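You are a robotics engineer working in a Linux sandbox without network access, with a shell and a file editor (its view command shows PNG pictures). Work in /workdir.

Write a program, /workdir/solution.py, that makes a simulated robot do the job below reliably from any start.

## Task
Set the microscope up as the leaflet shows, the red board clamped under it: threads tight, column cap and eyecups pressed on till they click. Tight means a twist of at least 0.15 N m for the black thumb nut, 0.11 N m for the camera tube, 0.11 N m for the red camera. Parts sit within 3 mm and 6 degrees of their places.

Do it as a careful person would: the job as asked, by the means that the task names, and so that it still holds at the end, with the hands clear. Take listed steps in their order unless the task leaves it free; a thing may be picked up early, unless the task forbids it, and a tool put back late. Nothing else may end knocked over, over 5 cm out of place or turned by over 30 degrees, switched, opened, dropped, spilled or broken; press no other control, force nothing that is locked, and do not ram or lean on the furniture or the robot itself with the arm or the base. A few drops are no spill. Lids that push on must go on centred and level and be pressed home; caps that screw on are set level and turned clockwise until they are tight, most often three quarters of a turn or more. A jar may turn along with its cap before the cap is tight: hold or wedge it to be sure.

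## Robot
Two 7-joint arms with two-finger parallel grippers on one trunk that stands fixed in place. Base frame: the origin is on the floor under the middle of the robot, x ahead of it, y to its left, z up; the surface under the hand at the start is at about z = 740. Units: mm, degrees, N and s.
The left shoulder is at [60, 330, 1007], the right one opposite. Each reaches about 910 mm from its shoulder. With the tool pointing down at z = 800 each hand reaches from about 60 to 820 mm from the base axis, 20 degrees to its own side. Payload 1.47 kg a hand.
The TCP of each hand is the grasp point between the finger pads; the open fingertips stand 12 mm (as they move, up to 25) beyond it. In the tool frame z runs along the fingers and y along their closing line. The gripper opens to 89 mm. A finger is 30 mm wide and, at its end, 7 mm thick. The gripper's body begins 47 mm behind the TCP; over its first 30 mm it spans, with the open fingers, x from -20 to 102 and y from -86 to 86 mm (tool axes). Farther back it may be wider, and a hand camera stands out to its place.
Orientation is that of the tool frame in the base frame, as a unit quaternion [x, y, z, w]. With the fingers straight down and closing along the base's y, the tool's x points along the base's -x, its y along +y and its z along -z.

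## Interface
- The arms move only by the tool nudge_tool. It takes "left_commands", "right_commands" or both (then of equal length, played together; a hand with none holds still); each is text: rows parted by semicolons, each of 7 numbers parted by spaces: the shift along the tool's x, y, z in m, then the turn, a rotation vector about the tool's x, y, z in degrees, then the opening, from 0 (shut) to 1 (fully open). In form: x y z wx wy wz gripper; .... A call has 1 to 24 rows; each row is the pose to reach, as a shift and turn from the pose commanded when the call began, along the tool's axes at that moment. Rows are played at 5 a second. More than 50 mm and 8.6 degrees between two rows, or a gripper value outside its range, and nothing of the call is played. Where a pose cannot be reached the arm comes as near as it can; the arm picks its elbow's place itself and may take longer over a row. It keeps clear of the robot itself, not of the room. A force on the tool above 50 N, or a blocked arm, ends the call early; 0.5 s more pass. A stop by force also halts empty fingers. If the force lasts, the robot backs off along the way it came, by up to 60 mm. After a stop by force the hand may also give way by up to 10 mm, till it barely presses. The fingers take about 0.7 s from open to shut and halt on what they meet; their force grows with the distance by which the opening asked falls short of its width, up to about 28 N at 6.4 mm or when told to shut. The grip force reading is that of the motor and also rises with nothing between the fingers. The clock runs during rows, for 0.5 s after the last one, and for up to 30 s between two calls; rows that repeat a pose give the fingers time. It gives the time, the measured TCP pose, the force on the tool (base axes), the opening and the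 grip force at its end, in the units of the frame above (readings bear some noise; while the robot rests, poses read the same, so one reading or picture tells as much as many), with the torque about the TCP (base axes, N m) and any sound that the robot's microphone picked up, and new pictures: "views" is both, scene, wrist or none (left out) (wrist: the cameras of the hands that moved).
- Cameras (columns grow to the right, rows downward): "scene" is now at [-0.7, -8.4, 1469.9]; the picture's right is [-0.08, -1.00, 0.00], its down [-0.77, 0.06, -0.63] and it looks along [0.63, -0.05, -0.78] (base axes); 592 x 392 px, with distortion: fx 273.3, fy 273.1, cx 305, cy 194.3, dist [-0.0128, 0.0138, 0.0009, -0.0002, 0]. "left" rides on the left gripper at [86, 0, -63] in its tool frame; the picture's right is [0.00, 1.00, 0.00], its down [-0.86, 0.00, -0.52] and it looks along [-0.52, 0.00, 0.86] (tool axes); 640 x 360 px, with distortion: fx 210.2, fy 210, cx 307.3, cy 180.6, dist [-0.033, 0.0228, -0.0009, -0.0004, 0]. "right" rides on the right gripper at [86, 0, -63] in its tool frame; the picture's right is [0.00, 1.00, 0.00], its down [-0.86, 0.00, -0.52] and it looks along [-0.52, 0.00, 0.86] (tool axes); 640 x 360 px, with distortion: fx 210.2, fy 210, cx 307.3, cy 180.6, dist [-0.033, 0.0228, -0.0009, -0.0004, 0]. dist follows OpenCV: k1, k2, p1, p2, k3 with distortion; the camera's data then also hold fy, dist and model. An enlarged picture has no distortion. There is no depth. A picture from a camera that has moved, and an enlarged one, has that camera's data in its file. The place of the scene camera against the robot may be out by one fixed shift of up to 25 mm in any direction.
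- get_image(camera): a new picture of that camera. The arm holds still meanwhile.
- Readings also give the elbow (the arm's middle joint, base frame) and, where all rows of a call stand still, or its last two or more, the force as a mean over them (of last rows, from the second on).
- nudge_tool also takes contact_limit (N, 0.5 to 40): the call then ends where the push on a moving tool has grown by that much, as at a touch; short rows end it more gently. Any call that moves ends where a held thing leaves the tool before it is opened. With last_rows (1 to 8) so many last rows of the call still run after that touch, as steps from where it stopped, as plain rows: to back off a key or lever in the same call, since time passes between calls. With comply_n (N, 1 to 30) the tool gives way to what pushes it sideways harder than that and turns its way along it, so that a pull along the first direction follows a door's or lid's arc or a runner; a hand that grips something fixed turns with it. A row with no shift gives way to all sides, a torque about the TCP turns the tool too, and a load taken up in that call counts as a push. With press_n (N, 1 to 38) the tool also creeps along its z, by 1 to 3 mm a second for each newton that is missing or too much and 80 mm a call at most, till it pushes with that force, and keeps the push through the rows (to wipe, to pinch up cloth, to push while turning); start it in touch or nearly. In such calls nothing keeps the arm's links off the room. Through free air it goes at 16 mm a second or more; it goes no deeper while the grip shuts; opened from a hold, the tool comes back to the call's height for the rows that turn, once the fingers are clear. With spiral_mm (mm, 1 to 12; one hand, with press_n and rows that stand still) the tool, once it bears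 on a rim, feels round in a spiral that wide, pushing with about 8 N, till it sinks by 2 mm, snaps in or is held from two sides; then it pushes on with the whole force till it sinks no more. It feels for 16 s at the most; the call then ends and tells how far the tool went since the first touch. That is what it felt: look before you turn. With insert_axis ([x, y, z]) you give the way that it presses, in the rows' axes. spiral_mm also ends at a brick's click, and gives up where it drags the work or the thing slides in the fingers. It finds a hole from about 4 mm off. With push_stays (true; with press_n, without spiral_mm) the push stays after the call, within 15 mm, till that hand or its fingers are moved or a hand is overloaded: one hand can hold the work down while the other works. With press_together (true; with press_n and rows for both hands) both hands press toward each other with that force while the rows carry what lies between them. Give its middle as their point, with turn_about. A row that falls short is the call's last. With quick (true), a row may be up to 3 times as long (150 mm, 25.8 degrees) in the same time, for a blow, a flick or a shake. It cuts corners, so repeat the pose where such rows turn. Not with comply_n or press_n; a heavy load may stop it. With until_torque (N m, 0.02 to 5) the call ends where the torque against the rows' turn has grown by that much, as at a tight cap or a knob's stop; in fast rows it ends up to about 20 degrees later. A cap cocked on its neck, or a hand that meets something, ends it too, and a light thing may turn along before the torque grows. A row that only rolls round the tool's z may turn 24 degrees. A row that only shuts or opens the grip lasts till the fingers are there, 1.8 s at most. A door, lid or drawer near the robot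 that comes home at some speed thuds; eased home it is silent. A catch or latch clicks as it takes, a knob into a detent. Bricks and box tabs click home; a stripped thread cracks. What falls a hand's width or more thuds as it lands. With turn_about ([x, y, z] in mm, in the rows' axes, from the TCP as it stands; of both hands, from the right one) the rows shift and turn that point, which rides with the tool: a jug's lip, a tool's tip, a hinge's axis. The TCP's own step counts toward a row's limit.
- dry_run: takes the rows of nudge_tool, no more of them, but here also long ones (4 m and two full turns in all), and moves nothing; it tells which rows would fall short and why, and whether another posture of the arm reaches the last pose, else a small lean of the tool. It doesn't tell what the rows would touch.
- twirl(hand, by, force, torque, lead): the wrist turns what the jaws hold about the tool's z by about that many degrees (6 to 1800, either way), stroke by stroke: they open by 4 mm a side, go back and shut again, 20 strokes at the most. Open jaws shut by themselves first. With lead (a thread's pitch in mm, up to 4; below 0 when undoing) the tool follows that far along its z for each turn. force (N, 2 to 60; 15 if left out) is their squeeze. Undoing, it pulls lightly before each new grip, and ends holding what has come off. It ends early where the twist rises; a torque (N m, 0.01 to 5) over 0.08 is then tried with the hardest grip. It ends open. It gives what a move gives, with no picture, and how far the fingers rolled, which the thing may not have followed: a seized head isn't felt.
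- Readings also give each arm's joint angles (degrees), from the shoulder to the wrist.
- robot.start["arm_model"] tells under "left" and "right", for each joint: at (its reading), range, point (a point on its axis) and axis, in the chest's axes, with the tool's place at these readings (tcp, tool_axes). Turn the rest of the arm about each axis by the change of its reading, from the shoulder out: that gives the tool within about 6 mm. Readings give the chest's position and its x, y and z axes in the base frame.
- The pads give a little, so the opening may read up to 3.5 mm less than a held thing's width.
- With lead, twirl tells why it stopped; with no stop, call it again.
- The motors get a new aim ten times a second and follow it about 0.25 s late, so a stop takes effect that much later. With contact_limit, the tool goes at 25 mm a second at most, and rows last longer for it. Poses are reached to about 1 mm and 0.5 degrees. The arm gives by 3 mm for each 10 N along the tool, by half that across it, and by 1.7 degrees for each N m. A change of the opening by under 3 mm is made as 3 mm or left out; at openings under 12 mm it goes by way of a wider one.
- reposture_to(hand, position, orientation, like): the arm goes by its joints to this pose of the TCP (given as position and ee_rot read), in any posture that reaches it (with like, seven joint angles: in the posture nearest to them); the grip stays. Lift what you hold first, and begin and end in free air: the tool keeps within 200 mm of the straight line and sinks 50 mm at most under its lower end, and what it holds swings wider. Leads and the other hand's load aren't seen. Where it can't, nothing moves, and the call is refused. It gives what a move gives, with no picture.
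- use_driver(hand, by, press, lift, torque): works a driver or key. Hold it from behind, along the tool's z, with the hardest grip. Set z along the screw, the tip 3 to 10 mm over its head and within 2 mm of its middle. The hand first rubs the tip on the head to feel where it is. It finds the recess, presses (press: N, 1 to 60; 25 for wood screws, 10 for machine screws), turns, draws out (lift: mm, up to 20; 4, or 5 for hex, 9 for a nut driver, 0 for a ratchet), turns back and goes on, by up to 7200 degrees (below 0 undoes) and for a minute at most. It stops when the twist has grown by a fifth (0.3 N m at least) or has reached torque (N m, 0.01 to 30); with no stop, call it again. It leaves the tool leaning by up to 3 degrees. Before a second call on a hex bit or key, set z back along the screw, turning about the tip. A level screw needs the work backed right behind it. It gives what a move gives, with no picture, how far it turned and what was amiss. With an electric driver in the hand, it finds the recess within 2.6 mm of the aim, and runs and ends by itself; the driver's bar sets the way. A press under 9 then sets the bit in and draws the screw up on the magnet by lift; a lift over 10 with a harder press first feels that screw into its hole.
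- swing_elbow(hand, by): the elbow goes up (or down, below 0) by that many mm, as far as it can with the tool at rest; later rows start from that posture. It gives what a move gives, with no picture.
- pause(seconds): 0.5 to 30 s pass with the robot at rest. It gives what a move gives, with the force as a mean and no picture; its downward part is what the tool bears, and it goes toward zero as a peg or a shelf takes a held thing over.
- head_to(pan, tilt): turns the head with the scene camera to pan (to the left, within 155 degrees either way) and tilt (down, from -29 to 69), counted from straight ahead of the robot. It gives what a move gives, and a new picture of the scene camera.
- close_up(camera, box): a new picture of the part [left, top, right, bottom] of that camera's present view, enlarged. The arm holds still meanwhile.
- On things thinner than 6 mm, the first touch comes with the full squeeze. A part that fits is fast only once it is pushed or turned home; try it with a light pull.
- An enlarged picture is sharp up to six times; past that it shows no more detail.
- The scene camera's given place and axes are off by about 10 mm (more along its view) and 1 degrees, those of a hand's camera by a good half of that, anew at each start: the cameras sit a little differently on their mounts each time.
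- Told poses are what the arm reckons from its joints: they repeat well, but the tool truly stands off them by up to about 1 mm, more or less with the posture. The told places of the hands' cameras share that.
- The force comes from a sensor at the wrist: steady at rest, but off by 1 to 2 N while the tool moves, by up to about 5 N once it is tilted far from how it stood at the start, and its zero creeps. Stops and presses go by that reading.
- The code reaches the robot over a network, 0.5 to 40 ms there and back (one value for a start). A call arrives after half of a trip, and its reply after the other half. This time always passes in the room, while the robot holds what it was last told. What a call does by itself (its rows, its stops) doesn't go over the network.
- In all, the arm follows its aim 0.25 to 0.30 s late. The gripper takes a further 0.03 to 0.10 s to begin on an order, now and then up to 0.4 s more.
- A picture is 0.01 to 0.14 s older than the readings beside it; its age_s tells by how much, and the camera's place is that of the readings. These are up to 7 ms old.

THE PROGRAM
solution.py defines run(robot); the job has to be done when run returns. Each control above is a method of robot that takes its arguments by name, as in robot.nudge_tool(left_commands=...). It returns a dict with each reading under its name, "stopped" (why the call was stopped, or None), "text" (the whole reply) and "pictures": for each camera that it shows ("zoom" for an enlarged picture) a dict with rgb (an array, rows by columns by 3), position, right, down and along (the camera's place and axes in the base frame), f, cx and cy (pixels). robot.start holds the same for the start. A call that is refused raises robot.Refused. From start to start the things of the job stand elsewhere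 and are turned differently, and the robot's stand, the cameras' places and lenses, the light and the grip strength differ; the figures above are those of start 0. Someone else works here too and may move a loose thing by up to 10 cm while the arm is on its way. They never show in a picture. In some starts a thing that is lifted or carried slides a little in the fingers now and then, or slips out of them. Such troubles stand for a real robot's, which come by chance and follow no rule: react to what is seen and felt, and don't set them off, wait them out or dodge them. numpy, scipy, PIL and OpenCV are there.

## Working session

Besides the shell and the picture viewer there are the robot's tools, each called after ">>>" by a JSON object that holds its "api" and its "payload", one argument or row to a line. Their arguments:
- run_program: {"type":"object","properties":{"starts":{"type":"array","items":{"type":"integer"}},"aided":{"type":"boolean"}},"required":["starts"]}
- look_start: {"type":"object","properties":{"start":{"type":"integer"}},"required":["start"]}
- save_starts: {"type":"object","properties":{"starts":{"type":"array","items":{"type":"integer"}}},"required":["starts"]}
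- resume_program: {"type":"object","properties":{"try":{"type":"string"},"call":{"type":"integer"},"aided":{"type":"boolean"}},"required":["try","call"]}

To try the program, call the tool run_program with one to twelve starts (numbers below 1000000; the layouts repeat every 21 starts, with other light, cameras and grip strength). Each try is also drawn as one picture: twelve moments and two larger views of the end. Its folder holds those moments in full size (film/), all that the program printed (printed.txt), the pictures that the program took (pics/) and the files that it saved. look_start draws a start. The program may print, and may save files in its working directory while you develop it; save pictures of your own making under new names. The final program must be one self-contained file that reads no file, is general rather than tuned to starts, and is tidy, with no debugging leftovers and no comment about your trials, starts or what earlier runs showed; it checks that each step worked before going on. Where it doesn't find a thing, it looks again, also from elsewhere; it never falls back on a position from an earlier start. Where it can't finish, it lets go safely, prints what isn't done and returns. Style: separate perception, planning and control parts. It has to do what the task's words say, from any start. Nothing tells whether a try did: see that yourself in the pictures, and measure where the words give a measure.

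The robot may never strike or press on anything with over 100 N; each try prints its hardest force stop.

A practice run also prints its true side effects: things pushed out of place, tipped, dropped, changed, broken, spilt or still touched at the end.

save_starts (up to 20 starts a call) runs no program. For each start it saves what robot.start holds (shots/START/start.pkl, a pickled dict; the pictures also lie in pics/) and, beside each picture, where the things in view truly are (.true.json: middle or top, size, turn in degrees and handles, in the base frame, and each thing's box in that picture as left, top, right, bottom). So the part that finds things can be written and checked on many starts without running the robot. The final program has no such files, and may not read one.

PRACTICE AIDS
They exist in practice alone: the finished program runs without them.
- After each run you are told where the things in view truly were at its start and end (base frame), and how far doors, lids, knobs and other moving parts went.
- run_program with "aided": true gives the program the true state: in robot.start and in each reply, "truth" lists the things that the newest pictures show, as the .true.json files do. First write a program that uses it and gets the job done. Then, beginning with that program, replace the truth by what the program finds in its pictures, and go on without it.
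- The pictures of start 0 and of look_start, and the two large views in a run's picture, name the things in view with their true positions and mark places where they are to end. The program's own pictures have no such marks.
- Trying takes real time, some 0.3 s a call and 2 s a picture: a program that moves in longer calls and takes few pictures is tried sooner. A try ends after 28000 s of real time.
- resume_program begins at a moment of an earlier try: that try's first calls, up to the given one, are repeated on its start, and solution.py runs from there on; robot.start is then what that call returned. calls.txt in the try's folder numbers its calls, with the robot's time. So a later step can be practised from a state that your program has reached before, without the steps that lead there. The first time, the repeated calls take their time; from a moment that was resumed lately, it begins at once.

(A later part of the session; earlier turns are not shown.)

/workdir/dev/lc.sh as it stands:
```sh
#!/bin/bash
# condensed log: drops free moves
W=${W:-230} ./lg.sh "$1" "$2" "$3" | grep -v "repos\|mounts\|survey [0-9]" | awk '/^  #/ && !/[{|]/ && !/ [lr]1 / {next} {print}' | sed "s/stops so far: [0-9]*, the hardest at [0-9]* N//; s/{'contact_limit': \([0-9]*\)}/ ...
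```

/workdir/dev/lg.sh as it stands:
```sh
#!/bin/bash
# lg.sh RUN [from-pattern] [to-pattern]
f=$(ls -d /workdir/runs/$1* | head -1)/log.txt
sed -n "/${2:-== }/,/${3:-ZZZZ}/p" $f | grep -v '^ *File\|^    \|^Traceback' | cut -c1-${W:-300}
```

```bash
cd /workdir/src; cat 50_plan.py
```

```text
# =====================================================================================
# Planning: the leaflet's steps, and where each thing can be held
# =====================================================================================

@dataclass(eq=False)
class Step:
    """A thing of this kind goes to a seat on an earlier one, guided over the last mm of its way down.

    It is let go the drop above its seat, or pressed by fingertips that far apart, or turned on a thread till tight.
    With a mate it is left snug till that one is tight, as the two share a load.
    """
    name: str
    kind: str
    parent: str
    seat: np.ndarray
    guided: float
    drop: float = 0.0
    press: float = 0.0
    lead: float = 0.0
    twist: float = 0.0
    mate: str = None


def pair(kind, parent, seats, guided, **more):
    return [Step(f'{side} {kind}', kind, parent.format(side), seat, guided, **more)
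            for side, seat in zip(('left', 'right'), seats)]


STEPS = [
    Step('holder', 'holder', 'base', shift(z=DECK), 5),
    Step('board', 'board', 'holder', shift(z=14), 2, drop=3.2),
    *pair('clamp', 'holder', [shift(0, STUD_Y * side, 15.8) for side in SIDES], 15.5, drop=4),
    Step('left nut', 'nut', 'holder', shift(0, STUD_Y, 23.8), 11, lead=1, twist=0.15, mate='right nut'),
    Step('right nut', 'nut', 'holder', shift(0, -STUD_Y, 23.8), 11, lead=1, twist=0.15),
    Step('sleeve', 'sleeve', 'base', shift(COLUMN_X, 0, 30), COLUMN_TOP - 30),
    Step('arm', 'arm', 'base', shift(COLUMN_X, 0, 140), COLUMN_TOP - 140),
    Step('cap', 'cap', 'base', shift(COLUMN_X, 0, COLUMN_TOP - 11), 11, press=14),
    Step('zoom', 'zoom', 'arm', shift(-COLUMN_X, 0, -18), 49),
    Step('head', 'head', 'zoom', shift(-2.6, 0, 88.5), 19),
    *pair('eyepiece', 'head', [mouth @ shift(z=-20) for mouth in MOUTHS], 20),
    *pair('eyecup', '{} eyepiece', [shift(z=42)] * 2, 6, press=25),
    Step('tube', 'tube', 'head', PORT, 7, lead=1.8, twist=0.11),
    Step('camera', 'camera', 'tube', shift(z=35), 7, lead=1.8, twist=0.11),
    *pair('lamp', 'base', [shift(0, SOCKET_Y * side, DECK) @ turn(Z, -90 * side) for side in SIDES], 16)]


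def family(name):
    """The name of a step's thing, and those of all that it bears."""
    return [name, *(member for step in STEPS if step.parent == name for member in family(step.name))]


@dataclass
class Pinch:
    """Two opposite sides: the point between them, the line across, and how far past it the fingertips may go."""
    middle: tuple
    headings: tuple
    width: float
    depths: tuple
    cost: float = 0.0
    steepest: float = 180.0
    firm: bool = True
    slants: tuple = (0,)


def makeshift(middle, headings, width, depths):
    """A pinch that is good enough only to move a thing to a better place."""
    return Pinch(middle, headings, width, depths, 5, 60, False)


def by_ends(length, depths):
    return Pinch((0, 0, length / 2), (90,), length, depths, 5, 30, False, (90, -90))


ALL_ROUND = tuple(range(0, 180, 30))
PINCHES = {
    'holder': [Pinch((0, 0, 9), (0,), 52, (6.5, 3.5)),
               *(makeshift((0, STUD_Y * side, 28), ALL_ROUND, 6, (8, 4, 1)) for side in SIDES)],
    'board': [Pinch((0, 0, 1), (0,), 34, (3.2,), steepest=0), makeshift((0, 0, 1), (90,), 62, (2.7, -0.3)),
              *(makeshift((0, y, 1), (0,), 34, (3.2, -0.3)) for y in (0, 24, -24))],
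    'clamp': [Pinch((0, 0, 6), (90,), 34, (4.5,), steepest=10), Pinch((0, 0, 6), (0,), 16, (4.5,), steepest=10),
              makeshift((0, 0, 6), (90,), 34, (4.5, 3)), makeshift((0, 0, 6), (0,), 16, (4.5, 3))],
    'nut': [Pinch((0, 0, 8.5), (0,), 24, (6, 4.8, 3.5)), makeshift((0, 0, 8.5), (0,), 24, (1.5,)), by_ends(13, (8, 5)),
            Pinch((0, 0, 2), (0,), 14.8, (1.5, -1), 6, 180, False)],
    'sleeve': [Pinch((0, 0, 98), (0,), 38, (18, 12, 7)), Pinch((0, 0, 65), (0,), 38, (14, 8), 1),
               makeshift((0, 0, 100), (45,), 53, (14, 8))],
    'arm': [Pinch((-6, 0, 45), (90,), 52, (14, 9)), Pinch((0, 0, 46), (0,), 52, (12, 7)),
            makeshift((0, 0, 48), (45, 135), 73, (12,))],
    'cap': [Pinch((0, 0, 8.5), (0,), 34, (6.5, 5, 3.5)), makeshift((0, 0, 8.5), (45,), 48, (6, 3.5)),
            makeshift((0, 0, 8.5), (0,), 34, (0.5,)), by_ends(16, (10,))],
    'zoom': [Pinch((0, 0, 98), (0, 90), 46, (10, 7, 4)), Pinch((0, 0, 72), ALL_ROUND, 56.4, (14, 8), 0.5, 42),
             Pinch((0, 0, 51.5), ALL_ROUND, 65.5, (14, 8), 5, 105, False),
             makeshift((0, 0, 99), (45, 135), 65, (10, 6))],
    'head': [Pinch((12, 0, 42), (90,), 54, (16, 11, 7)), makeshift((17.4, 0, 65), ALL_ROUND, 20, (2,)),
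             makeshift((9, 0, 50), (30, 150), 72, (8,))],
    'eyepiece': [Pinch((0, 0, 34), (0,), 30, (11, 8, 5)), by_ends(48, (9, 5))],
    'eyecup': [Pinch((0, 0, 11), (0,), 35, (8, 6, 4)), makeshift((0, 0, 11), (0,), 35, (2,)), by_ends(14, (10, 6))],
    'tube': [Pinch((0, 0, 21), (0,), 29, (14, 10, 6)), by_ends(41.5, (9, 5)),
             Pinch((0, 0, 19), (90,), 47, (9, 5), 9, 150, False, (40, -40))],
    'camera': [Pinch((0, 0, 28), (0,), 46, (15, 10)), makeshift((0, 0, 30), (45,), 62, (12,))],
    'lamp': [Pinch((0, 0, 30), (0, 90), 24, (11, 8, 5)), makeshift((0, 0, 30), (45, 135), 33.5, (10, 6)),
             makeshift((0, 0, 62), ALL_ROUND, 6.6, (12,)), makeshift((25, 0, 80), (90,), 18, (12, 8))]}
LEANS = (0, *(side * lean for lean in (8, 15, 22, 28, 35, 42, 50, 60, 75, 90, 105, 120, 135, 150) for side in SIDES), 180)


@dataclass(eq=False)
class Grasp:
    """The tool's frame in the frame of the thing that it holds."""
    tool: np.ndarray
    width: float
    cost: float
    firm: bool


@lru_cache(maxsize=None)
def grasps_of(kind):
    grasps, flips = [], (0, 180)[:1 + kind.symmetry % 2]
    for pinch in PINCHES[kind.name]:
        for across, flip, slant in product(pinch.headings, flips, pinch.slants):
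            closing = pose(pinch.middle) @ turn(Z, across - 90 + flip) @ turn(X, slant)
            for lean, aside, depth in product(LEANS, (0, -8, 8), pinch.depths):
                if abs(lean) <= pinch.steepest:
                    tool = closing @ turn(Y, 180 + lean) @ shift(-aside, 0, depth - fingertip(pinch.width))
                    cost = min(abs(lean) / 25, 3) + 0.12 * (pinch.depths[0] - depth) + abs(aside) * (0.04 if lean else 0.2)
                    grasps.append(Grasp(tool, pinch.width, pinch.cost + cost, pinch.firm))
    return grasps


# =====================================================================================
# Planning: the reach of the arms and the room that they need
# =====================================================================================

DOWN = turn(Y, 180)


def beads(start, end, radius):
    """Balls (rows of centre and radius) along a line."""
    count = int(np.linalg.norm(np.subtract(end, start)) / min(radius, 18)) + 2
    return np.c_[np.linspace(start, end, count), np.full(count, radius)]


@lru_cache(maxsize=200)
def hand_balls(width, spacing=5):
    """Balls that cover the gripper, its camera and the wrist, in the tool's frame."""
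    rims = Shape(finger_solids(width), spacing).edges
    rows = [rims[rims[:, 9] == 0][:, [0, 1, 2, 9]],
            beads((91, -3, -68), (91, 3, -68), 19), beads((88, 0, -80), (33, 0, -118), 12),
            beads((-42, -10, -96), (-42, 10, -96), 20), beads((0, 0, -140), (0, 0, -180), 40),
            beads((0, 0, -200), (0, 0, -245), 44)]
    rows += [beads((x, radius - 54, z), (x, 54 - radius, z), radius)
             for x, z, radius in ((12, -57, 11), (-12, -57, 11), (0, -56, 10), (0, -80, 26), (0, -112, 35))]
    knuckle = [np.interp(width, (0, 22, 44, 67, WIDEST), values) for values in ((45, 56, 65, 74, 81), (-42, -48, -55, -63, -71))]
    tip, half = fingertip(width), width / 2
    for side in SIDES:
        rows += [beads((x, side * (half + 9), tip - 45), (x, side * 20, -76), 7) for x in (-9, 9)]
        bends = [(0, side * y, z) for y, z in ((half + 10, tip - 36), (half + 26, tip - 61), knuckle, (45, -91))]
        rows += [beads(start, end, 9) for start, end in zip(bends, bends[1:])]
    return np.vstack(rows)


@lru_cache(maxsize=None)
def outer_balls(width):
    """Those of the hand's balls that a flat surface can touch first."""
    balls = hand_balls(width)
    return balls[np.unique((balls[:, :3] @ Probe.SIGHTS.T + balls[:, 3:]).argmax(axis=0))]


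def shape_balls(shape, frame):
    """Balls that cover a shape at a frame."""
    points = probe_of(shape, 200).points[:3].T
    return np.c_[carry(frame, points), np.full(len(points), shape.radius / 25)]


def spread_balls(frames, balls):
    """The balls, given in a frame, at each of the frames."""
    centres = balls[:, :3] @ frames[:, :3, :3].swapaxes(1, 2) + frames[:, None, :3, 3]
    return np.concatenate([centres, np.broadcast_to(balls[:, 3:], (*centres.shape[:2], 1))], axis=2)


def clearance(balls, bodies, enough):
    """For each set of balls, its least distance from the bodies, up to what is enough."""
    rows = np.ascontiguousarray(balls.reshape(-1, 4).T)
    centres, radii, least = rows[:3], rows[3], np.full(rows.shape[1], float(enough))
    span = (centres - radii).min(axis=1), (centres + radii).max(axis=1)
    for body in bodies:
        centre, (low, high) = body.centre, body.shape.bounds
        if np.linalg.norm(centre - centre.clip(*span)) < body.shape.radius + enough:
            local = body.frame[:3, :3].T @ (centres - body.frame[:3, 3:])
            near = np.flatnonzero(np.maximum(low[:, None] - local, local - high[:, None]).max(axis=0) < radii + enough)
            if len(near):
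                least[near] = np.minimum(least[near], body.shape.distance(local[:, near].T) - radii[near])
    return least.reshape(balls.shape[:2]).min(axis=1)


def headroom(balls):
    return (balls[..., 2] - balls[..., 3]).min(axis=-1) - TABLE


def resemble(frames, model):
    """Which of the frames are within about 20 degrees and a finger's length of the model."""
    near = np.linalg.norm((frames - model)[..., :3, 3], axis=-1) < 60
    return near & (np.sum((frames * model)[..., :3, :3], axis=(-2, -1)) > 2.87)


def excess(values, easy, limit):
    """A cost that grows from 0 at the easy value to 1 at the limit, and is infinite beyond."""
    share = np.maximum((np.asarray(values) - easy) / (limit - easy), 0)
    return np.where(share > 1, np.inf, share ** 2)


class Joints:
    """An arm's joints as the robot tells them. They follow the tool by the least motion, and shun their ends."""

    HOME = np.array([-134.0, 67, 139, 131, -39, 105, -104])

    def __init__(self, model, chest):
        self.zero, (self.low, self.high) = np.array(model['at']), np.transpose(model['range'])
        self.points, self.axes = np.add(model['point'], chest), unit(model['axis'])
        self.tool = pose(np.add(model['tcp'], chest), np.transpose(model['tool_axes']))

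    def links(self, angles):
        """The tool's frame, and a point and the direction of each axis."""
        swings = Rotation.from_rotvec(self.axes * (angles - self.zero)[:, None], degrees=True).as_matrix()
        frame, points, axes = pose(), [], []
        for point, axis, swing in zip(self.points, self.axes, swings):
            points.append(carry(frame, point))
            axes.append(frame[:3, :3] @ axis)
            frame = frame @ pose(point - swing @ point, swing)
        return frame @ self.tool, np.array(points), np.array(axes)

    def follow(self, frames):
        """The angles and the points of the joints as the tool goes from home through the frames."""
        angles = self.HOME
        for frame in np.repeat(frames, 2, axis=0):
            tool, points, axes = self.links(angles)
            miss = np.r_[(frame - tool)[:3, 3] / 300, Rotation.from_matrix(frame[:3, :3] @ tool[:3, :3].T).as_rotvec()]
            effect = np.c_[np.cross(axes, tool[:3, 3] - points) / 300, axes].T
            ease = 0.1 * (angles.clip(self.low + 30, self.high - 30) - angles)
            wanted = np.linalg.solve(effect @ effect.T + 1e-4 * np.eye(6), np.degrees(miss) - effect @ ease)
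            angles = angles + ease + effect.T @ wanted
            yield angles, points


class Limb:
    """What one arm can reach with its elbow up and out. A state is a tool's position, lean and unwound yaw."""

    UPPER, FORE, FORE_BEND, TOOL, OFFSET, SWIVEL = 297.7, 351.2, np.radians(12.7), 246.8, 76.0, np.radians(30)
    UNSEEN_ROOM = [Body(Shape([block('grey', 900, 600, 0, 900)], 100), shift(y=950 * side)) for side in SIDES]

    def __init__(self, name, joints):
        self.name, self.joints, self.shoulder = name, joints, joints.points[0]
        self.side, self.shunned = np.sign(self.shoulder[1]), []
        self.home = shift(300, 480 * self.side, 1060) @ turn(Z, 60 * self.side) @ DOWN

    def posture(self, frames):
        """The tool's root, the wrist, and the direction from there up the forearm."""
        along = frames[..., :3, 2]
        wrist = root = frames[..., :3, 3] - self.TOOL * along
        for _ in range(3):
            span = np.linalg.norm(self.shoulder - wrist, axis=-1, keepdims=True)
            back = (self.shoulder - wrist) / span
            level = unit(np.cross(back, Z))
            out = np.cos(self.SWIVEL) * np.cross(level, back) + np.sin(self.SWIVEL) * self.side * level
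            cosine = (self.FORE ** 2 + span ** 2 - self.UPPER ** 2) / (2 * self.FORE * span)
            rise = np.arccos(cosine.clip(-1, 1)) + self.FORE_BEND
            forearm = np.cos(rise) * back + np.sin(rise) * out
            wrist = root + self.OFFSET * unit(forearm - along * np.sum(forearm * along, axis=-1, keepdims=True))
        return root, wrist, forearm

    def roll(self, frames):
        """The tool's yaw, and how far it has rolled from the place near the end of the last joint's range."""
        yaw = np.degrees(np.arctan2(-frames[..., 1, 0] - frames[..., 0, 1], frames[..., 1, 1] - frames[..., 0, 0]))
        reach = frames[..., :3, 3] - self.TOOL * frames[..., :3, 2] - self.shoulder
        radial = np.degrees(np.arctan2(reach[..., 1], reach[..., 0]))
        roll = (self.side * (yaw - radial) + 45) % 360 - 45
        return radial + self.side * roll, roll

    def strain(self, frames):
        """A cost for each frame of the tool; infinite where the arm can't take it."""
        _, wrist, forearm = self.posture(frames)
        span, roll = np.linalg.norm(wrist - self.shoulder, axis=-1), self.roll(frames)[1]
        lean = np.degrees(np.arccos(-frames[..., 2, 2].clip(-1, 1)))
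        straight = -np.sum(forearm * frames[..., :3, 2], axis=-1)
        return (3 * excess(span, 590, 640) + excess(-span, -330, -250) + 3 * excess(-roll, -20, 30)
                + 2 * excess(roll, 250, 300) + 2 * excess(straight, 0.8, 1.01) + 2 * excess(-straight, 0.5, 0.9)
                + 5 * excess(lean, 0, 90) + 20 * excess(lean, 42, 72) + excess(-self.side * wrist[..., 1], 0, 200)
                + sum(4 * resemble(frames, frame) for frame in self.shunned))

    def copes(self, frames, bodies):
        """Whether the arm gets from home through the frames with its joints off their ends and its forearm clear."""
< truncated lines 292-521 >
...hold at each of the station's frames, by reach and by height over the table."""
        hopes = np.full((len(self.holds), len(station.frames)), np.inf)
        for limb, width in {(limb, grasp.width) for limb, grasp in self.holds}:
            rows = [row for row, hold in enumerate(self.holds) if hold[0] is limb and hold[1].width == width]
            frames = np.tile(station.frames, (len(rows), 1, 1))
            tools = frames @ np.repeat([self.holds[row][1].tool for row in rows], len(station.frames), axis=0)
            costs = np.repeat([self.holds[row][1].cost / 2 + station.cost + 0.01 for row in rows], len(station.frames))
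            clear = np.repeat([self.holds[row][1].firm or not station.step for row in rows], len(station.frames))
            clear &= tools[:, 2, 2] < -0.1
            clear[clear] = headroom(spread_balls(tools[clear], outer_balls(width))) > 1.2
            ways = np.concatenate(station.sweeps(frames[clear], tools[clear], 2))
            costs[clear] += limb.strain(ways).max(axis=0, initial=0)
            costs[clear] += np.where(np.ptp(limb.roll(ways)[1], axis=0) > 180, np.inf, 0)
            hopes[rows] = np.where(clear, costs, np.inf).reshape(len(rows), -1)
        return hopes

    def visit(self, station, limb, grasp, frame):
        """The visit with the opening that suits best, and what its closeness to other things costs."""
        tool = frame @ grasp.tool
        empty, laden = station.sweeps(frame, tool, 13)
        best, bodies = (np.inf, None), [*self.bodies, *station.crowd]
        for rank, slack in enumerate(station.gaps):
            span = 2 * np.linalg.norm(self.kind.shape.hull[:, :2], axis=1).max() if station.stroke else grasp.width
            opening = round(min(span + 2 * slack, WIDEST), 1)
            least = np.inf if suits(self.kind, grasp, opening) else 0
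            for frames, width in ((laden[:1], grasp.width), (empty, opening), (laden, grasp.width)):
                if least > 0.7:
                    balls = limb.balls(frames, hand_balls(width))
                    least = min(least, clearance(balls, bodies, 12).min(), 12 * (headroom(balls).min() > 1))
            cost = rank + 4 * excess(-least, -12, -0.7) ** 2
            if cost < best[0]:
                best = (cost, Visit(station, frame, tool, opening))
            if cost < 1:
                break
        return best

    def confirm(self, place, hold):
        """Replaces the hopeful cost of a hold at a station by the true one; gives the visit if that is no worse."""
        station, hopes, hope = self.stations[place], self.hopes[place][hold], self.costs[place, hold]
        while np.isfinite(hopes.min()) and (place, hold, hopes.argmin()) not in self.visits:
            spin = hopes.argmin()
            cost, self.visits[place, hold, spin] = self.visit(station, *self.holds[hold], station.frames[spin])
            hopes[spin] += cost
        self.costs[place, hold] = hopes.min()
        return self.visits.get((place, hold, hopes.argmin())) if hopes.min() <= hope < np.inf else None

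    def cheapest(self, fewest):
        """The cost of the route that seems cheapest, and its legs as rows of place, hold and next place."""
        best, routes, found = np.r_[0, np.full(len(self.stations) - 1, np.inf)], [[]] * len(self.stations), (np.inf, [])
        for count in range(1, 5):
            places = np.flatnonzero(best < found[0])
            if not len(places):
                break
            offers = best[places, None] + self.costs[places]
            arrivals = offers.min(axis=0) + self.costs
            holds, best = arrivals.argmin(axis=1), arrivals.min(axis=1)
            origins = places[offers[:, holds].argmin(axis=0)]
            routes = [routes[origin] + [(origin, hold, end)] for end, (origin, hold) in enumerate(zip(origins, holds))]
            if count >= fewest and best[1] < found[0]:
                found = (best[1], routes[1])
            best[:2] = np.inf
        return found

    def shun(self, place, limb, tool):
        """Makes those of an arm's holds dearer that bring its tool to the station much as in this frame."""
        rows = [row for row, hold in enumerate(self.holds) if hold[0] is limb]
        tools = np.array([self.holds[row][1].tool for row in rows])
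        for spin, frame in enumerate(self.stations[place].frames):
            self.hopes[place][rows, spin] += 3 * resemble(tools, inverse(frame) @ tool)
        self.costs[place] = self.hopes[place].min(axis=1)

    def route(self, fewest, passable):
        """The cost and the first leg of the cheapest route whose legs are all passable."""
        verdicts = {}
        while list(verdicts.values()).count(False) < 25 and (found := self.cheapest(fewest))[1]:
            cost, links = found
            calls = sorted((place, hold) for origin, hold, end in links for place in (origin, end))
            if not all(self.confirm(place, hold) for place, hold in calls):
                continue
            legs = [Leg(self.thing, *self.holds[hold], self.confirm(origin, hold), self.confirm(end, hold))
                    for origin, hold, end in links]
            for leg, (origin, hold, end) in sorted(zip(legs, links), key=lambda item: -item[0].lean):
                if (leg.pick, leg.put) not in verdicts:
                    verdicts[leg.pick, leg.put] = passable(leg)
                if not verdicts[leg.pick, leg.put]:
                    self.hopes[origin][hold] = np.inf
                    self.shun(origin, leg.limb, leg.pick.tool)
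                    self.shun(end, leg.limb, leg.put.tool)
                    break
            else:
                return cost, legs[0]
        return np.inf, None


# =====================================================================================
# Planning: what to do next
# =====================================================================================

SURVEY_LANES = {'left': (510, 300, 90), 'right': (-560, -340, -120)}
SURVEY_PATTERNS = ((0, 0, 0), (-40, 70, -22), (30, -40, 14))


class Planner:
    EASY = 10

    def __init__(self, limbs, scene):
        self.limbs, self.scene = limbs, scene

    def survey_frames(self, limb, pattern):
        """The tool's frames for pictures of its half of the table, moved outward where the microscope stands."""
        ahead, aside, yaw = SURVEY_PATTERNS[pattern % len(SURVEY_PATTERNS)] * np.array([1, limb.side, limb.side])
        lanes = SURVEY_LANES[limb.name]
        for x, y, pitch in [(516, y, 0) for y in lanes] + [(685, y, 11) for y in lanes[::-1]]:
            attitude = turn(Z, yaw) @ turn(Y, -pitch) @ DOWN
            frames = np.array([shift(x + ahead, y + aside + limb.side * out, 1050) @ attitude
                               for out in (*range(0, 201, 25), -50, -100)])
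            room = clearance(limb.balls(frames, hand_balls(WIDEST, 12)), self.scene.things, 40)
            yield from frames[np.isfinite(limb.strain(frames)) & (room > 30)][:1]

    def open_steps(self):
        return [step for step in STEPS if step.name not in self.scene.placed]

    def things_for(self, step):
        """The things that may serve for a step, the one on its own side first."""
        things = self.scene.loose(KINDS[step.kind])
        return sorted(things, key=lambda thing: thing.centre[1], reverse=not step.name.startswith('right'))

    def goal_of(self, step):
        seats, crowd = {name: thing.frame for name, thing in self.scene.placed.items()}, []
        for earlier in self.open_steps():
            seats[earlier.name] = seats[earlier.parent] @ earlier.seat
            if earlier is step:
                return seat_station(step, seats[step.name], tuple(crowd))
            crowd.append(Body(KINDS[earlier.kind].shape, seats[earlier.name]))

    def is_guided(self, thing, step, threaded=False):
        """Whether the thing stands on the guide, or on the thread, of a step that is due."""
        if step is not self.open_steps()[0] or threaded and not step.twist:
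            return False
        off = inverse(self.scene.placed[step.parent].frame @ step.seat) @ thing.frame
        return np.hypot(*off[:2, 3]) < 4 and -6 < off[2, 3] < step.guided and angle_between(off[:3, 2], Z) < 10

    def passable(self, leg, bodies):
        """Whether there are ways to the thing, on with it and home again, and whether the arm copes with them."""
        limb, pick, put, shape = leg.limb, leg.pick, leg.put, leg.thing.shape
        laden = np.vstack([hand_balls(leg.grasp.width, 12), shape_balls(shape, inverse(leg.grasp.tool))])
        stroke = put.frame @ turn(Z, -put.station.stroke) @ leg.grasp.tool
        parts = ((limb.home, pick.hover, hand_balls(WIDEST, 12), [Body(shape, pick.frame)], [pick.tool]),
                 (pick.lifted, put.lifted, laden, [], [put.tool, stroke, put.tool]),
                 (put.hover, limb.home, hand_balls(put.opening, 12), [Body(shape, put.frame)], []))
        states = []
        for start, end, balls, more, then in parts:
            way = find_way(limb, start, end, balls, [*bodies, *more])
            if way is None:
                return False
            states += [*way, *map(limb.state, then)]
        return limb.copes(limb.along(states, 40, 7), bodies)

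    def route(self, thing, stations, bodies, fewest=1):
        """The cost and the first leg of the best route of a thing from where it lies to the first station."""
        source, goal = lying_station(thing), stations[0]
        if self.is_guided(thing, goal.step, True):
            source = replace(goal, frames=[level_with(frame, thing.frame) for frame in goal.frames], standoff=100)
            stations = [source]
        elif np.linalg.norm(thing.frame[:3, 3] - goal.frames[0][:3, 3]) < 15:
            source = replace(source, way_out=goal.way_out, standoff=100)
        holds = [(limb, grasp) for limb in self.limbs for grasp in grasps_of(thing.kind)]
        return RouteSearch(thing, [source, *stations], holds, bodies).route(fewest, lambda leg: self.passable(leg, bodies))

    def first_leg(self, thing, step, bodies):
        """How to move the thing next: to its seat or, if that is hard or not yet due, to a better place."""
        goal, due = self.goal_of(step), step is self.open_steps()[0]
        routes = [self.route(thing, [goal], bodies) if due else (np.inf, None)]
        if routes[0][0] > self.EASY:
            spares = spare_stations(thing, [*self.scene.things, *goal.crowd], self.scene.outline)
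            routes.append(self.route(thing, [goal, *(replace(spare, crowd=goal.crowd) for spare in spares)], bodies, 2))
        return min(routes, key=lambda route: route[0])[1]

    def next_leg(self, step):
        """The next leg toward a step: of a thing of its kind or, where that is hemmed in, of a neighbour."""
        things = self.things_for(step)
        for thing in things:
            if leg := self.first_leg(thing, step, self.scene.others(thing)):
                return leg
        for thing in things:
            later = [(other, later) for later in self.open_steps()[1:] for other in self.things_for(later)[:1]]
            for other, its_step in sorted(later, key=lambda item: item[0].distance([thing.centre])[0])[:3]:
                if self.first_leg(thing, step, self.scene.others(thing, other)):
                    return self.first_leg(other, its_step, self.scene.others(other))

    def is_urgent(self, step):
        """Whether the thing for a later step should be moved now, as the microscope will be in the way by then."""
        steps, goal = self.open_steps(), self.goal_of(step)
        gone = [thing for earlier in steps[:steps.index(step)] for thing in self.things_for(earlier)[:1]]
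        for thing in self.things_for(step)[:1]:
            bodies = self.scene.others(thing, *gone)
            cost = self.route(thing, [goal], [*bodies, *goal.crowd])[0]
            return cost > self.EASY and (np.isinf(cost) or cost > self.route(thing, [goal], bodies)[0] + 1)
        return False

    def early_leg(self, step):
        for thing in self.things_for(step)[:1]:
            return self.first_leg(thing, step, self.scene.others(thing))

    def viewpoint(self, thing, limbs, shunned=None):
        """An arm, and a free frame of its tool from which the thing is in open view, and not as from the shunned eye."""
        frames = np.array([pose(thing.centre) @ turn(Z, yaw) @ turn(Y, 180 - lean) @ shift(z=-thing.shape.radius - 85)
                           for yaw in range(0, 360, 20) for lean in range(-30, 61, 15)])
        eyes, others, offers = (frames @ HAND_CAMERA)[:, :3, 3], self.scene.others(thing), []
        points = carry(thing.frame, probe_of(thing.shape, 50).points[:3].T)
        for limb in limbs:
            room = clearance(limb.balls(frames, hand_balls(WIDEST, 12)), self.scene.things, 30)
            costs = limb.strain(frames) + 2 * excess(-room, -30, -10)
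            if shunned is not None:
                costs += 6 * unit(eyes - thing.centre) @ unit(shunned - thing.centre)
            for index in np.argsort(costs)[:min(12, np.isfinite(costs).sum())]:
                hidden = np.any([other.hides(points, eyes[index]) for other in others], axis=0).mean()
                offers.append((costs[index] + 8 * hidden, limb, frames[index]))
        for _, limb, frame in sorted(offers, key=lambda offer: offer[0]):
            way = find_way(limb, limb.home, frame, hand_balls(WIDEST, 12), self.scene.things)
            if way and limb.copes(limb.along(way, 40, 7), self.scene.things):
                return limb, frame
        return None, None

    def rechecked(self, leg, visit):
        """The visit anew for the leg's grasp and the visit's frame, if it is still in reach and free."""
        station = replace(visit.station, frames=[visit.frame])
        search = RouteSearch(leg.thing, [station], [(leg.limb, leg.grasp)], self.scene.others(leg.thing))
        return search.confirm(0, 0) or search.confirm(0, 0)

    def pressing_frame(self, limb, thing, opening, near):
        """The tool's frame that sets the lowest edges of its fingertips on the middle of the thing's top."""
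        top = thing.frame @ shift(z=thing.shape.hull[:, 2].max() + 3.9)
        poses = list(product(range(0, 360, 15), range(-40, 41, 10)))
        frames = np.array([top @ turn(Z, spin) @ turn(Y, 180 + lean) @ shift(12 * np.sign(lean), 0, 3.9 - fingertip(opening))
                           for spin, lean in poses])
        ways = np.array([pose(thing.frame[:3, 2] * height) @ frames for height in (-4, 12, 30)])
        costs = limb.strain(ways).max(axis=0) + np.abs(poses)[:, 1] / 8 + np.abs(limb.roll(frames)[1] - limb.roll(near)[1]) / 200
        for way in ways:
            room = clearance(limb.balls(way, hand_balls(opening)), self.scene.others(thing), 12)
            costs += 2 * excess(-room, -12, -0.7) ** 2
        return frames[costs.argmin()] if np.isfinite(costs.min()) else None
```

```bash
cd /workdir/dev; ./lc.sh 024_start5 "== left eyecup" | head -70; echo; echo -------; ./lc.sh 024_start16 "== right eyecup" "== camera tube" | head -60
```

```text
== left eyecup  call 661  real 2140s
 plan 4.6s eyecup left w35 g0/0.0 (438,-20,740 l0 r196 o49)>(538,90,1048 l30 r230 o42)
 refit eyecup True (436.6 -21.2 747.0) tilt 0.0 d (-1.8 -0.7 -0.0) a0.0 q(0.91 0.36 0.47 0.45 0.87) s139
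 refit eyecup True (438.3 -19.7 747.0) tilt 0.0 d (1.7 1.5 -0.0) a0.0 q(0.59 0.88) s140
  #667 t1278 l12 p(438.4 -19.5 767.4) F(-0.9 -0.4 -0.1) T(0.07 -0.11 0.04) w49.7 g0 c6 
  #668 t1279 l1 p(438.5 -19.6 767.5) F(-1.3 -0.7 0.1) T(0.10 -0.17 0.04) w26.9 g1  
  #669 t1281 l9 p(438.3 -20.6 808.1) F(-1.0 -0.5 -0.1) T(0.08 -0.11 0.03) w27.1 g1 c18 
 held False (0.0 0.0 0.0 -0.0 -0.0 0.0) q(0.08 0.10) s141
 !! TROUBLE it is not in the fingers
  #672 t1287 l1 p(509.1 89.3 1099.2) F(-0.8 -0.6 0.1) T(0.09 -0.06 0.06) w35.6 g0  heard: thud, thud, thud
  #673 t1290 l5 p(483.6 89.2 1142.4) F(-0.9 -0.6 0.0) T(0.09 -0.08 0.06) w35.6 g0 c15 
 stand True base (602.3 60.0 739.9 -0.0 -0.0 0.1) q(0.48) s151
 plan 41.3s eyecup None
 plan 2.6s eyecup right w35 g0/0.0 (676,-423,740 l0 r76 o49)>(539,90,1048 l30 r216 o42)
 refit eyecup True (676.5 -422.6 747.0) tilt 0.0 d (0.0 0.9 0.0) a0.0 q(0.81 0.41 0.45 0.39 0.82) s162
 refit eyecup True (676.8 -422.5 747.0) tilt 0.0 d (0.3 0.2 0.0) a0.0 q(0.76 0.75) s163
  #710 t1390 r1 p(676.3 -422.8 803.6) F(0.1 -1.0 0.7) T(0.16 0.01 -0.01) w48.8 g0  
  #711 t1393 r12 p(676.3 -423.3 767.2) F(-0.1 -1.2 0.6) T(0.19 -0.03 0.00) w48.8 g0 c6 
  #712 t1394 r1 p(676.2 -423.3 767.5) F(-0.1 -1.2 0.6) T(0.19 -0.03 -0.01) w25.3 g2  
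  #713 t1397 r9 p(677.4 -422.3 807.2) F(-0.1 -1.2 0.2) T(0.20 -0.02 0.00) w25.3 g2 c18 
 held True (-0.4 0.1 0.2 -0.0 0.1 0.0) q(0.32 0.32) s164
 stand True base (600.7 60.3 740.1 0.0 -0.0 0.4) q(0.50) s166
 placed eyepiece (0.1 0.1 0.2 0.1 0.2 -0.1) q(0.47) s167
  #719 t1410 r13 p(523.2 91.2 1072.9) F(-0.1 -1.2 0.9) T(0.17 0.04 0.07) w35.2 g19 c5 row13 TOUCH
 lower left 0.4
 insert True (-0.1 0.4 0.4)
  #720 t1411 r5 p(523.8 92.3 1072.8) F(-4.0 -1.8 6.3) T(0.10 0.02 0.02) w35.2 g19 {'press_n': 8} 
  #723 t1415 r1 p(523.1 91.2 1071.5) F(0.5 -1.2 0.4) T(0.19 0.09 0.07) w42.1 g0  
  #725 t1418 r1 p(503.6 91.6 1108.2) F(0.3 -1.2 0.3) T(0.18 0.07 0.07) w24.8 g0  
  #727 t1422 r13 p(517.9 92.2 1083.4) F(-0.2 -1.5 1.2) T(0.18 0.08 0.07) w24.8 g0 c5 row13 TOUCH
 lower left 0.6
 TRUTH holder 602,60,777 y90 t0; board 602,61,776 y-90 t0; clamp 603,104,780 y-90 t1; clamp 601,17,780 y94 t1; sleeve 699,60,825 y180 t0; arm 645,60,909 y-90 t1; body 609,60,915 y-91 t1; head 588,60,993 y-91 t1; eyepiece 548,30,10
== right eyecup  call 742  real 2448s
 plan 31.6s eyecup None
 plan 36.5s eyecup None
 plan 27.5s eyecup None
 plan 22.6s eyecup None
 refit eyecup True (695.7 48.1 770.9) tilt 31.8 d (-7.0 6.6 6.0) a18.1 q(0.47 0.49 0.00 0.50 0.50 0.58 0.59 0.54 0.55) s168
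 plan 32.0s eyecup None
 plan 36.3s eyecup None
 plan 32.5s eyecup None
 plan 30.8s eyecup None
 !! TROUBLE it is not found, or no hand can take it
 stand True base (601.7 59.1 739.9 -0.0 0.0 0.0) q(0.44) s180
 plan 10.4s eyecup right w35 g75/3.6 (393,-445,756 l17 r199 o49)>(538,28,1048 l55 r227 o42)
 refit eyecup True (393.7 -432.0 756.4) tilt 80.0 d (6.5 10.6 -0.8) a27.7 q(0.52 0.18 0.30 0.06 0.15 0.57 0.56 0.53 0.35) s193
 plan 9.6s eyecup right w35 g75/3.3 (400,-431,755 l15 r-10 o49)>(538,28,1048 l55 r47 o42)
 refit eyecup False (393.7 -432.0 756.4) tilt 80.0 d (0.0 0.0 0.0) a0.0 q(0.00 0.00 0.06 0.07 0.11 0.00 0.22 0.06 0.05) s194
 !! TROUBLE it is not where it was
  #782 t1582 r1 p(366.9 -393.7 907.7) F(-0.2 -1.2 0.4) T(0.20 -0.02 0.01) w88.8 g0  
  #783 t1584 r6 p(362.6 -380.8 956.2) F(-0.3 -1.2 0.2) T(0.18 -0.03 0.01) w88.8 g0 c15 
 stand True base (601.9 58.8 739.7 -0.0 0.0 -0.1) q(0.40) s206
 plan 36.1s eyecup None
 plan 35.9s eyecup None
 plan 31.2s eyecup None
 plan 38.2s eyecup None
 plan 36.1s eyecup None
 plan 30.9s eyecup None
 plan 20.4s eyecup None
 plan 20.8s eyecup None
 !! TROUBLE it is not found, or no hand can take it
 stand True base (602.4 58.4 739.8 -0.0 -0.0 -0.1) q(0.46) s228
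 plan 19.1s eyecup None
 plan 19.2s eyecup None
 plan 16.9s eyecup None
 plan 17.0s eyecup None
 refit eyecup False (701.5 45.0 761.0) tilt 39.7 d (0.0 0.0 0.0) a0.0 q(0.00 0.00 0.00 0.00 0.00 0.00 0.42 0.44 0.49) s239
 !! TROUBLE it is not found, or no hand can take it
 stand True base (601.8 58.9 739.9 -0.0 0.0 0.0) q(0.44) s251
 plan 1.2s eyecup right w35 g60/3.0 (401,-433,768 l46 r146 o49)>(538,27,1048 l42 r233 o42)

-------
== right eyecup  call 729  real 2279s
 plan 8.8s eyecup right w35 g0/0.0 (630,-343,740 l0 r190 o49)>(537,-169,1047 l31 r190 o42)
 refit eyecup True (628.3 -343.4 747.0) tilt 0.0 d (-1.9 0.6 -0.0) a0.0 q(0.90 0.33 0.48 0.46 0.88) s165
 refit eyecup True (628.4 -343.5 747.0) tilt 0.0 d (0.1 -0.0 0.0) a0.0 q(0.89 0.89) s166
  #735 t1394 r12 p(628.3 -343.6 768.0) F(-0.4 0.2 0.3) T(-0.02 -0.09 0.01) w48.8 g0 c6 
  #736 t1394 r1 p(628.4 -343.8 768.3) F(-0.3 -0.1 2.4) T(-0.03 -0.07 0.00) w27.2 g0  
  #737 t1397 r8 p(628.0 -344.0 807.5) F(0.0 0.4 0.1) T(-0.05 -0.03 0.00) w26.8 g0 c18 
 held False (0.0 0.0 -0.0 0.0 0.0 -0.0) q(0.10 0.12) s167
 !! TROUBLE it is not in the fingers
  #740 t1403 r1 p(507.5 -169.7 1098.3) F(-0.4 0.4 -0.1) T(-0.05 -0.09 -0.02) w35.6 g0  
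  #741 t1405 r6 p(481.4 -170.6 1141.0) F(-0.4 0.3 0.0) T(-0.03 -0.06 -0.02) w35.6 g0 c15 
  #762 t1435 r1 p(545.7 -280.2 1049.3) F(-0.4 0.0 0.5) T(0.01 -0.07 0.00) w88.8 g0  
 stand True base (602.2 -139.1 739.9 0.0 -0.0 0.1) q(0.45) s179
 plan 3.5s eyecup right w35 g0/0.0 (629,-344,740 l0 r184 o49)>(538,-169,1048 l31 r190 o42)
 refit eyecup True (627.7 -344.6 747.0) tilt 0.0 d (-2.2 -0.1 -0.0) a0.0 q(0.88 0.46 0.51 0.38 0.86) s192
 refit eyecup True (627.9 -343.7 747.0) tilt 0.0 d (0.2 1.0 -0.0) a0.0 q(0.60 0.85) s193
  #777 t1463 r12 p(627.5 -343.4 767.5) F(-0.4 0.3 0.4) T(-0.03 -0.09 0.00) w48.8 g0 c6 
  #778 t1465 r1 p(627.8 -343.4 768.1) F(0.1 0.5 1.9) T(0.00 -0.06 0.00) w27.6 g1  
  #779 t1467 r9 p(627.7 -343.8 807.0) F(-0.4 0.0 0.1) T(0.00 -0.07 0.00) w27.2 g2 c18 
 held True (-0.1 0.0 0.6 0.0 0.1 0.0) q(0.35 0.35) s194
 stand True base (600.5 -138.6 740.0 -0.0 0.0 -0.4) q(0.40) s196
 placed eyepiece (0.4 0.2 -0.1 -0.3 0.8 0.0) q(0.43) s197
  #784 t1478 r13 p(523.5 -168.4 1072.3) F(-0.8 0.4 0.5) T(-0.06 -0.05 -0.04) w35.2 g23 c5 row13 TOUCH
 lower left -0.8
 insert True (0.4 -0.5 -0.7)
  #785 t1479 r5 p(524.3 -168.5 1072.5) F(-5.5 -1.5 5.5) T(-0.05 -0.03 -0.04) w35.2 g23 {'press_n': 8} 
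  #787 t1481 r1 p(524.2 -168.7 1071.3) F(-0.5 0.3 0.2) T(-0.03 -0.07 -0.03) w42.0 g0  
  #789 t1484 r1 p(502.7 -168.7 1107.0) F(-0.7 0.4 0.1) T(-0.04 -0.11 -0.02) w24.8 g0  
  #791 t1488 r13 p(518.1 -168.2 1082.7) F(-0.6 0.2 0.4) T(-0.02 -0.08 -0.01) w24.8 g0 c5 row12 TOUCH
 lower left 0.4
 TRUTH holder 602,-140,777 y-90 t0; board 602,-140,776 y-90 t0; clamp 603,-96,780 y-90 t1; clamp 601,-183,780 y-90 t1; sleeve 699,-140,825 y180 t0; arm 645,-140,909 y-90 t1; body 610,-140,915 y-90 t1; head 588,-139,993 y-90 t1; ey
== tube  call 806  real 2476s
 plan 21.1s tube right w29 g34/2.7 (455,-157,754 l54 r56 o43)>(490,225,740 l34 r28 o43)
 refit tube True (466.8 -177.3 754.4) tilt 90.0 d (1.3 -1.4 -0.0) a0.2 q(0.58 0.53) s198
 refit tube True (467.4 -176.9 754.4) tilt 90.0 d (0.6 0.4 0.0) a1.2 q(0.56 0.55) s199
  #814 t1526 r12 p(472.9 -187.2 771.8) F(-0.1 0.0 0.6) T(-0.05 -0.07 -0.01) w43.2 g0 c6 
  #815 t1527 r1 p(472.9 -187.2 771.8) F(-0.4 0.0 0.7) T(-0.06 -0.06 -0.02) w28.9 g28  
  #816 t1530 r9 p(473.0 -186.3 811.6) F(-0.3 0.0 -0.8) T(0.01 -0.03 -0.04) w28.9 g28 c18 
  #817 t1536 r24 p(451.4 -199.1 922.9) F(-0.3 0.1 0.2) T(-0.01 -0.05 -0.03) w0.0 g22  heard: thud | row23 the held thing left the tool; the commanded pose is now the measured one
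 !! TROUBLE it slipped out of the fingers
  #818 t1537 r1 p(451.4 -199.2 923.0) F(-0.3 0.3 0.4) T(-0.05 -0.05 -0.04) w10.0 g0  
  #819 t1540 r6 p(434.1 -218.2 966.0) F(-0.4 0.5 0.2) T(-0.06 -0.07 -0.06) w10.0 g0 c15 
 stand True base (602.6 -138.6 739.8 0.0 0.0 0.0) q(0.46) s211
 plan 8.8s tube left w29 g90/3.5 (421,-151,754 l0 r163 o43)>(489,205,754 l0 r103 o43)
 refit tube True (412.6 -132.0 754.4) tilt 90.0 d (-1.9 -0.2 -0.0) a0.3 q(0.54 0.30 0.38 0.42 0.49) s224
 refit tube True (412.7 -132.3 754.4) tilt 90.0 d (0.2 -0.3 0.0) a1.1 q(0.52 0.49) s225
  #855 t1596 l12 p(413.0 -132.7 769.9) F(-1.0 0.4 -0.9) T(-0.13 -0.12 -0.01) w43.2 g0 c6 
  #856 t1598 l1 p(413.0 -132.8 770.1) F(-1.0 0.3 -0.9) T(-0.12 -0.13 -0.02) w30.0 g28  
  #857 t1600 l8 p(412.6 -132.2 809.6) F(-1.1 0.4 -1.5) T(-0.11 -0.13 -0.01) w30.0 g28 c18 
 held True (0.4 0.0 -1.7 -0.0 2.9 0.0) q(0.72) s226
  #861 t1610 l14 p(490.2 225.7 769.8) F(-1.0 0.4 -0.6) T(-0.15 -0.12 -0.02) w29.6 g27 c5 row13 TOUCH
 lower left 1.4
  #862 t1611 l1 p(490.2 225.7 769.8) F(-1.0 0.5 -0.9) T(-0.14 -0.12 -0.02) w42.8 g0  
 plan 12.3s tube left w29 g27/1.9 (489,205,754 l61 r73 o43)>(465,-175,740 l27 r77 o43)
 refit tube True (484.7 227.2 754.4) tilt 90.0 d (-5.3 1.2 0.0) a0.7 q(0.60 0.62) s227
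 refit tube True (484.9 226.7 754.4) tilt 90.0 d (0.2 -0.5 -0.0) a0.1 q(0.60 0.55) s228
  #873 t1634 l12 p(484.5 236.6 768.8) F(-0.8 0.5 -1.1) T(-0.25 -0.05 0.09) w43.2 g0 c6 
  #874 t1635 l1 p(484.8 236.7 768.9) F(-0.6 0.0 -0.5) T(-0.18 -0.04 0.06) w29.6 g28  
  #875 t1638 l8 p(484.9 236.1 808.9) F(-0.9 0.4 -1.8) T(-0.27 -0.06 0.09) w29.6 g28 c18 
 held True (0.4 0.0 -0.3 -0.1 1.0 0.0) q(0.66) s229
```

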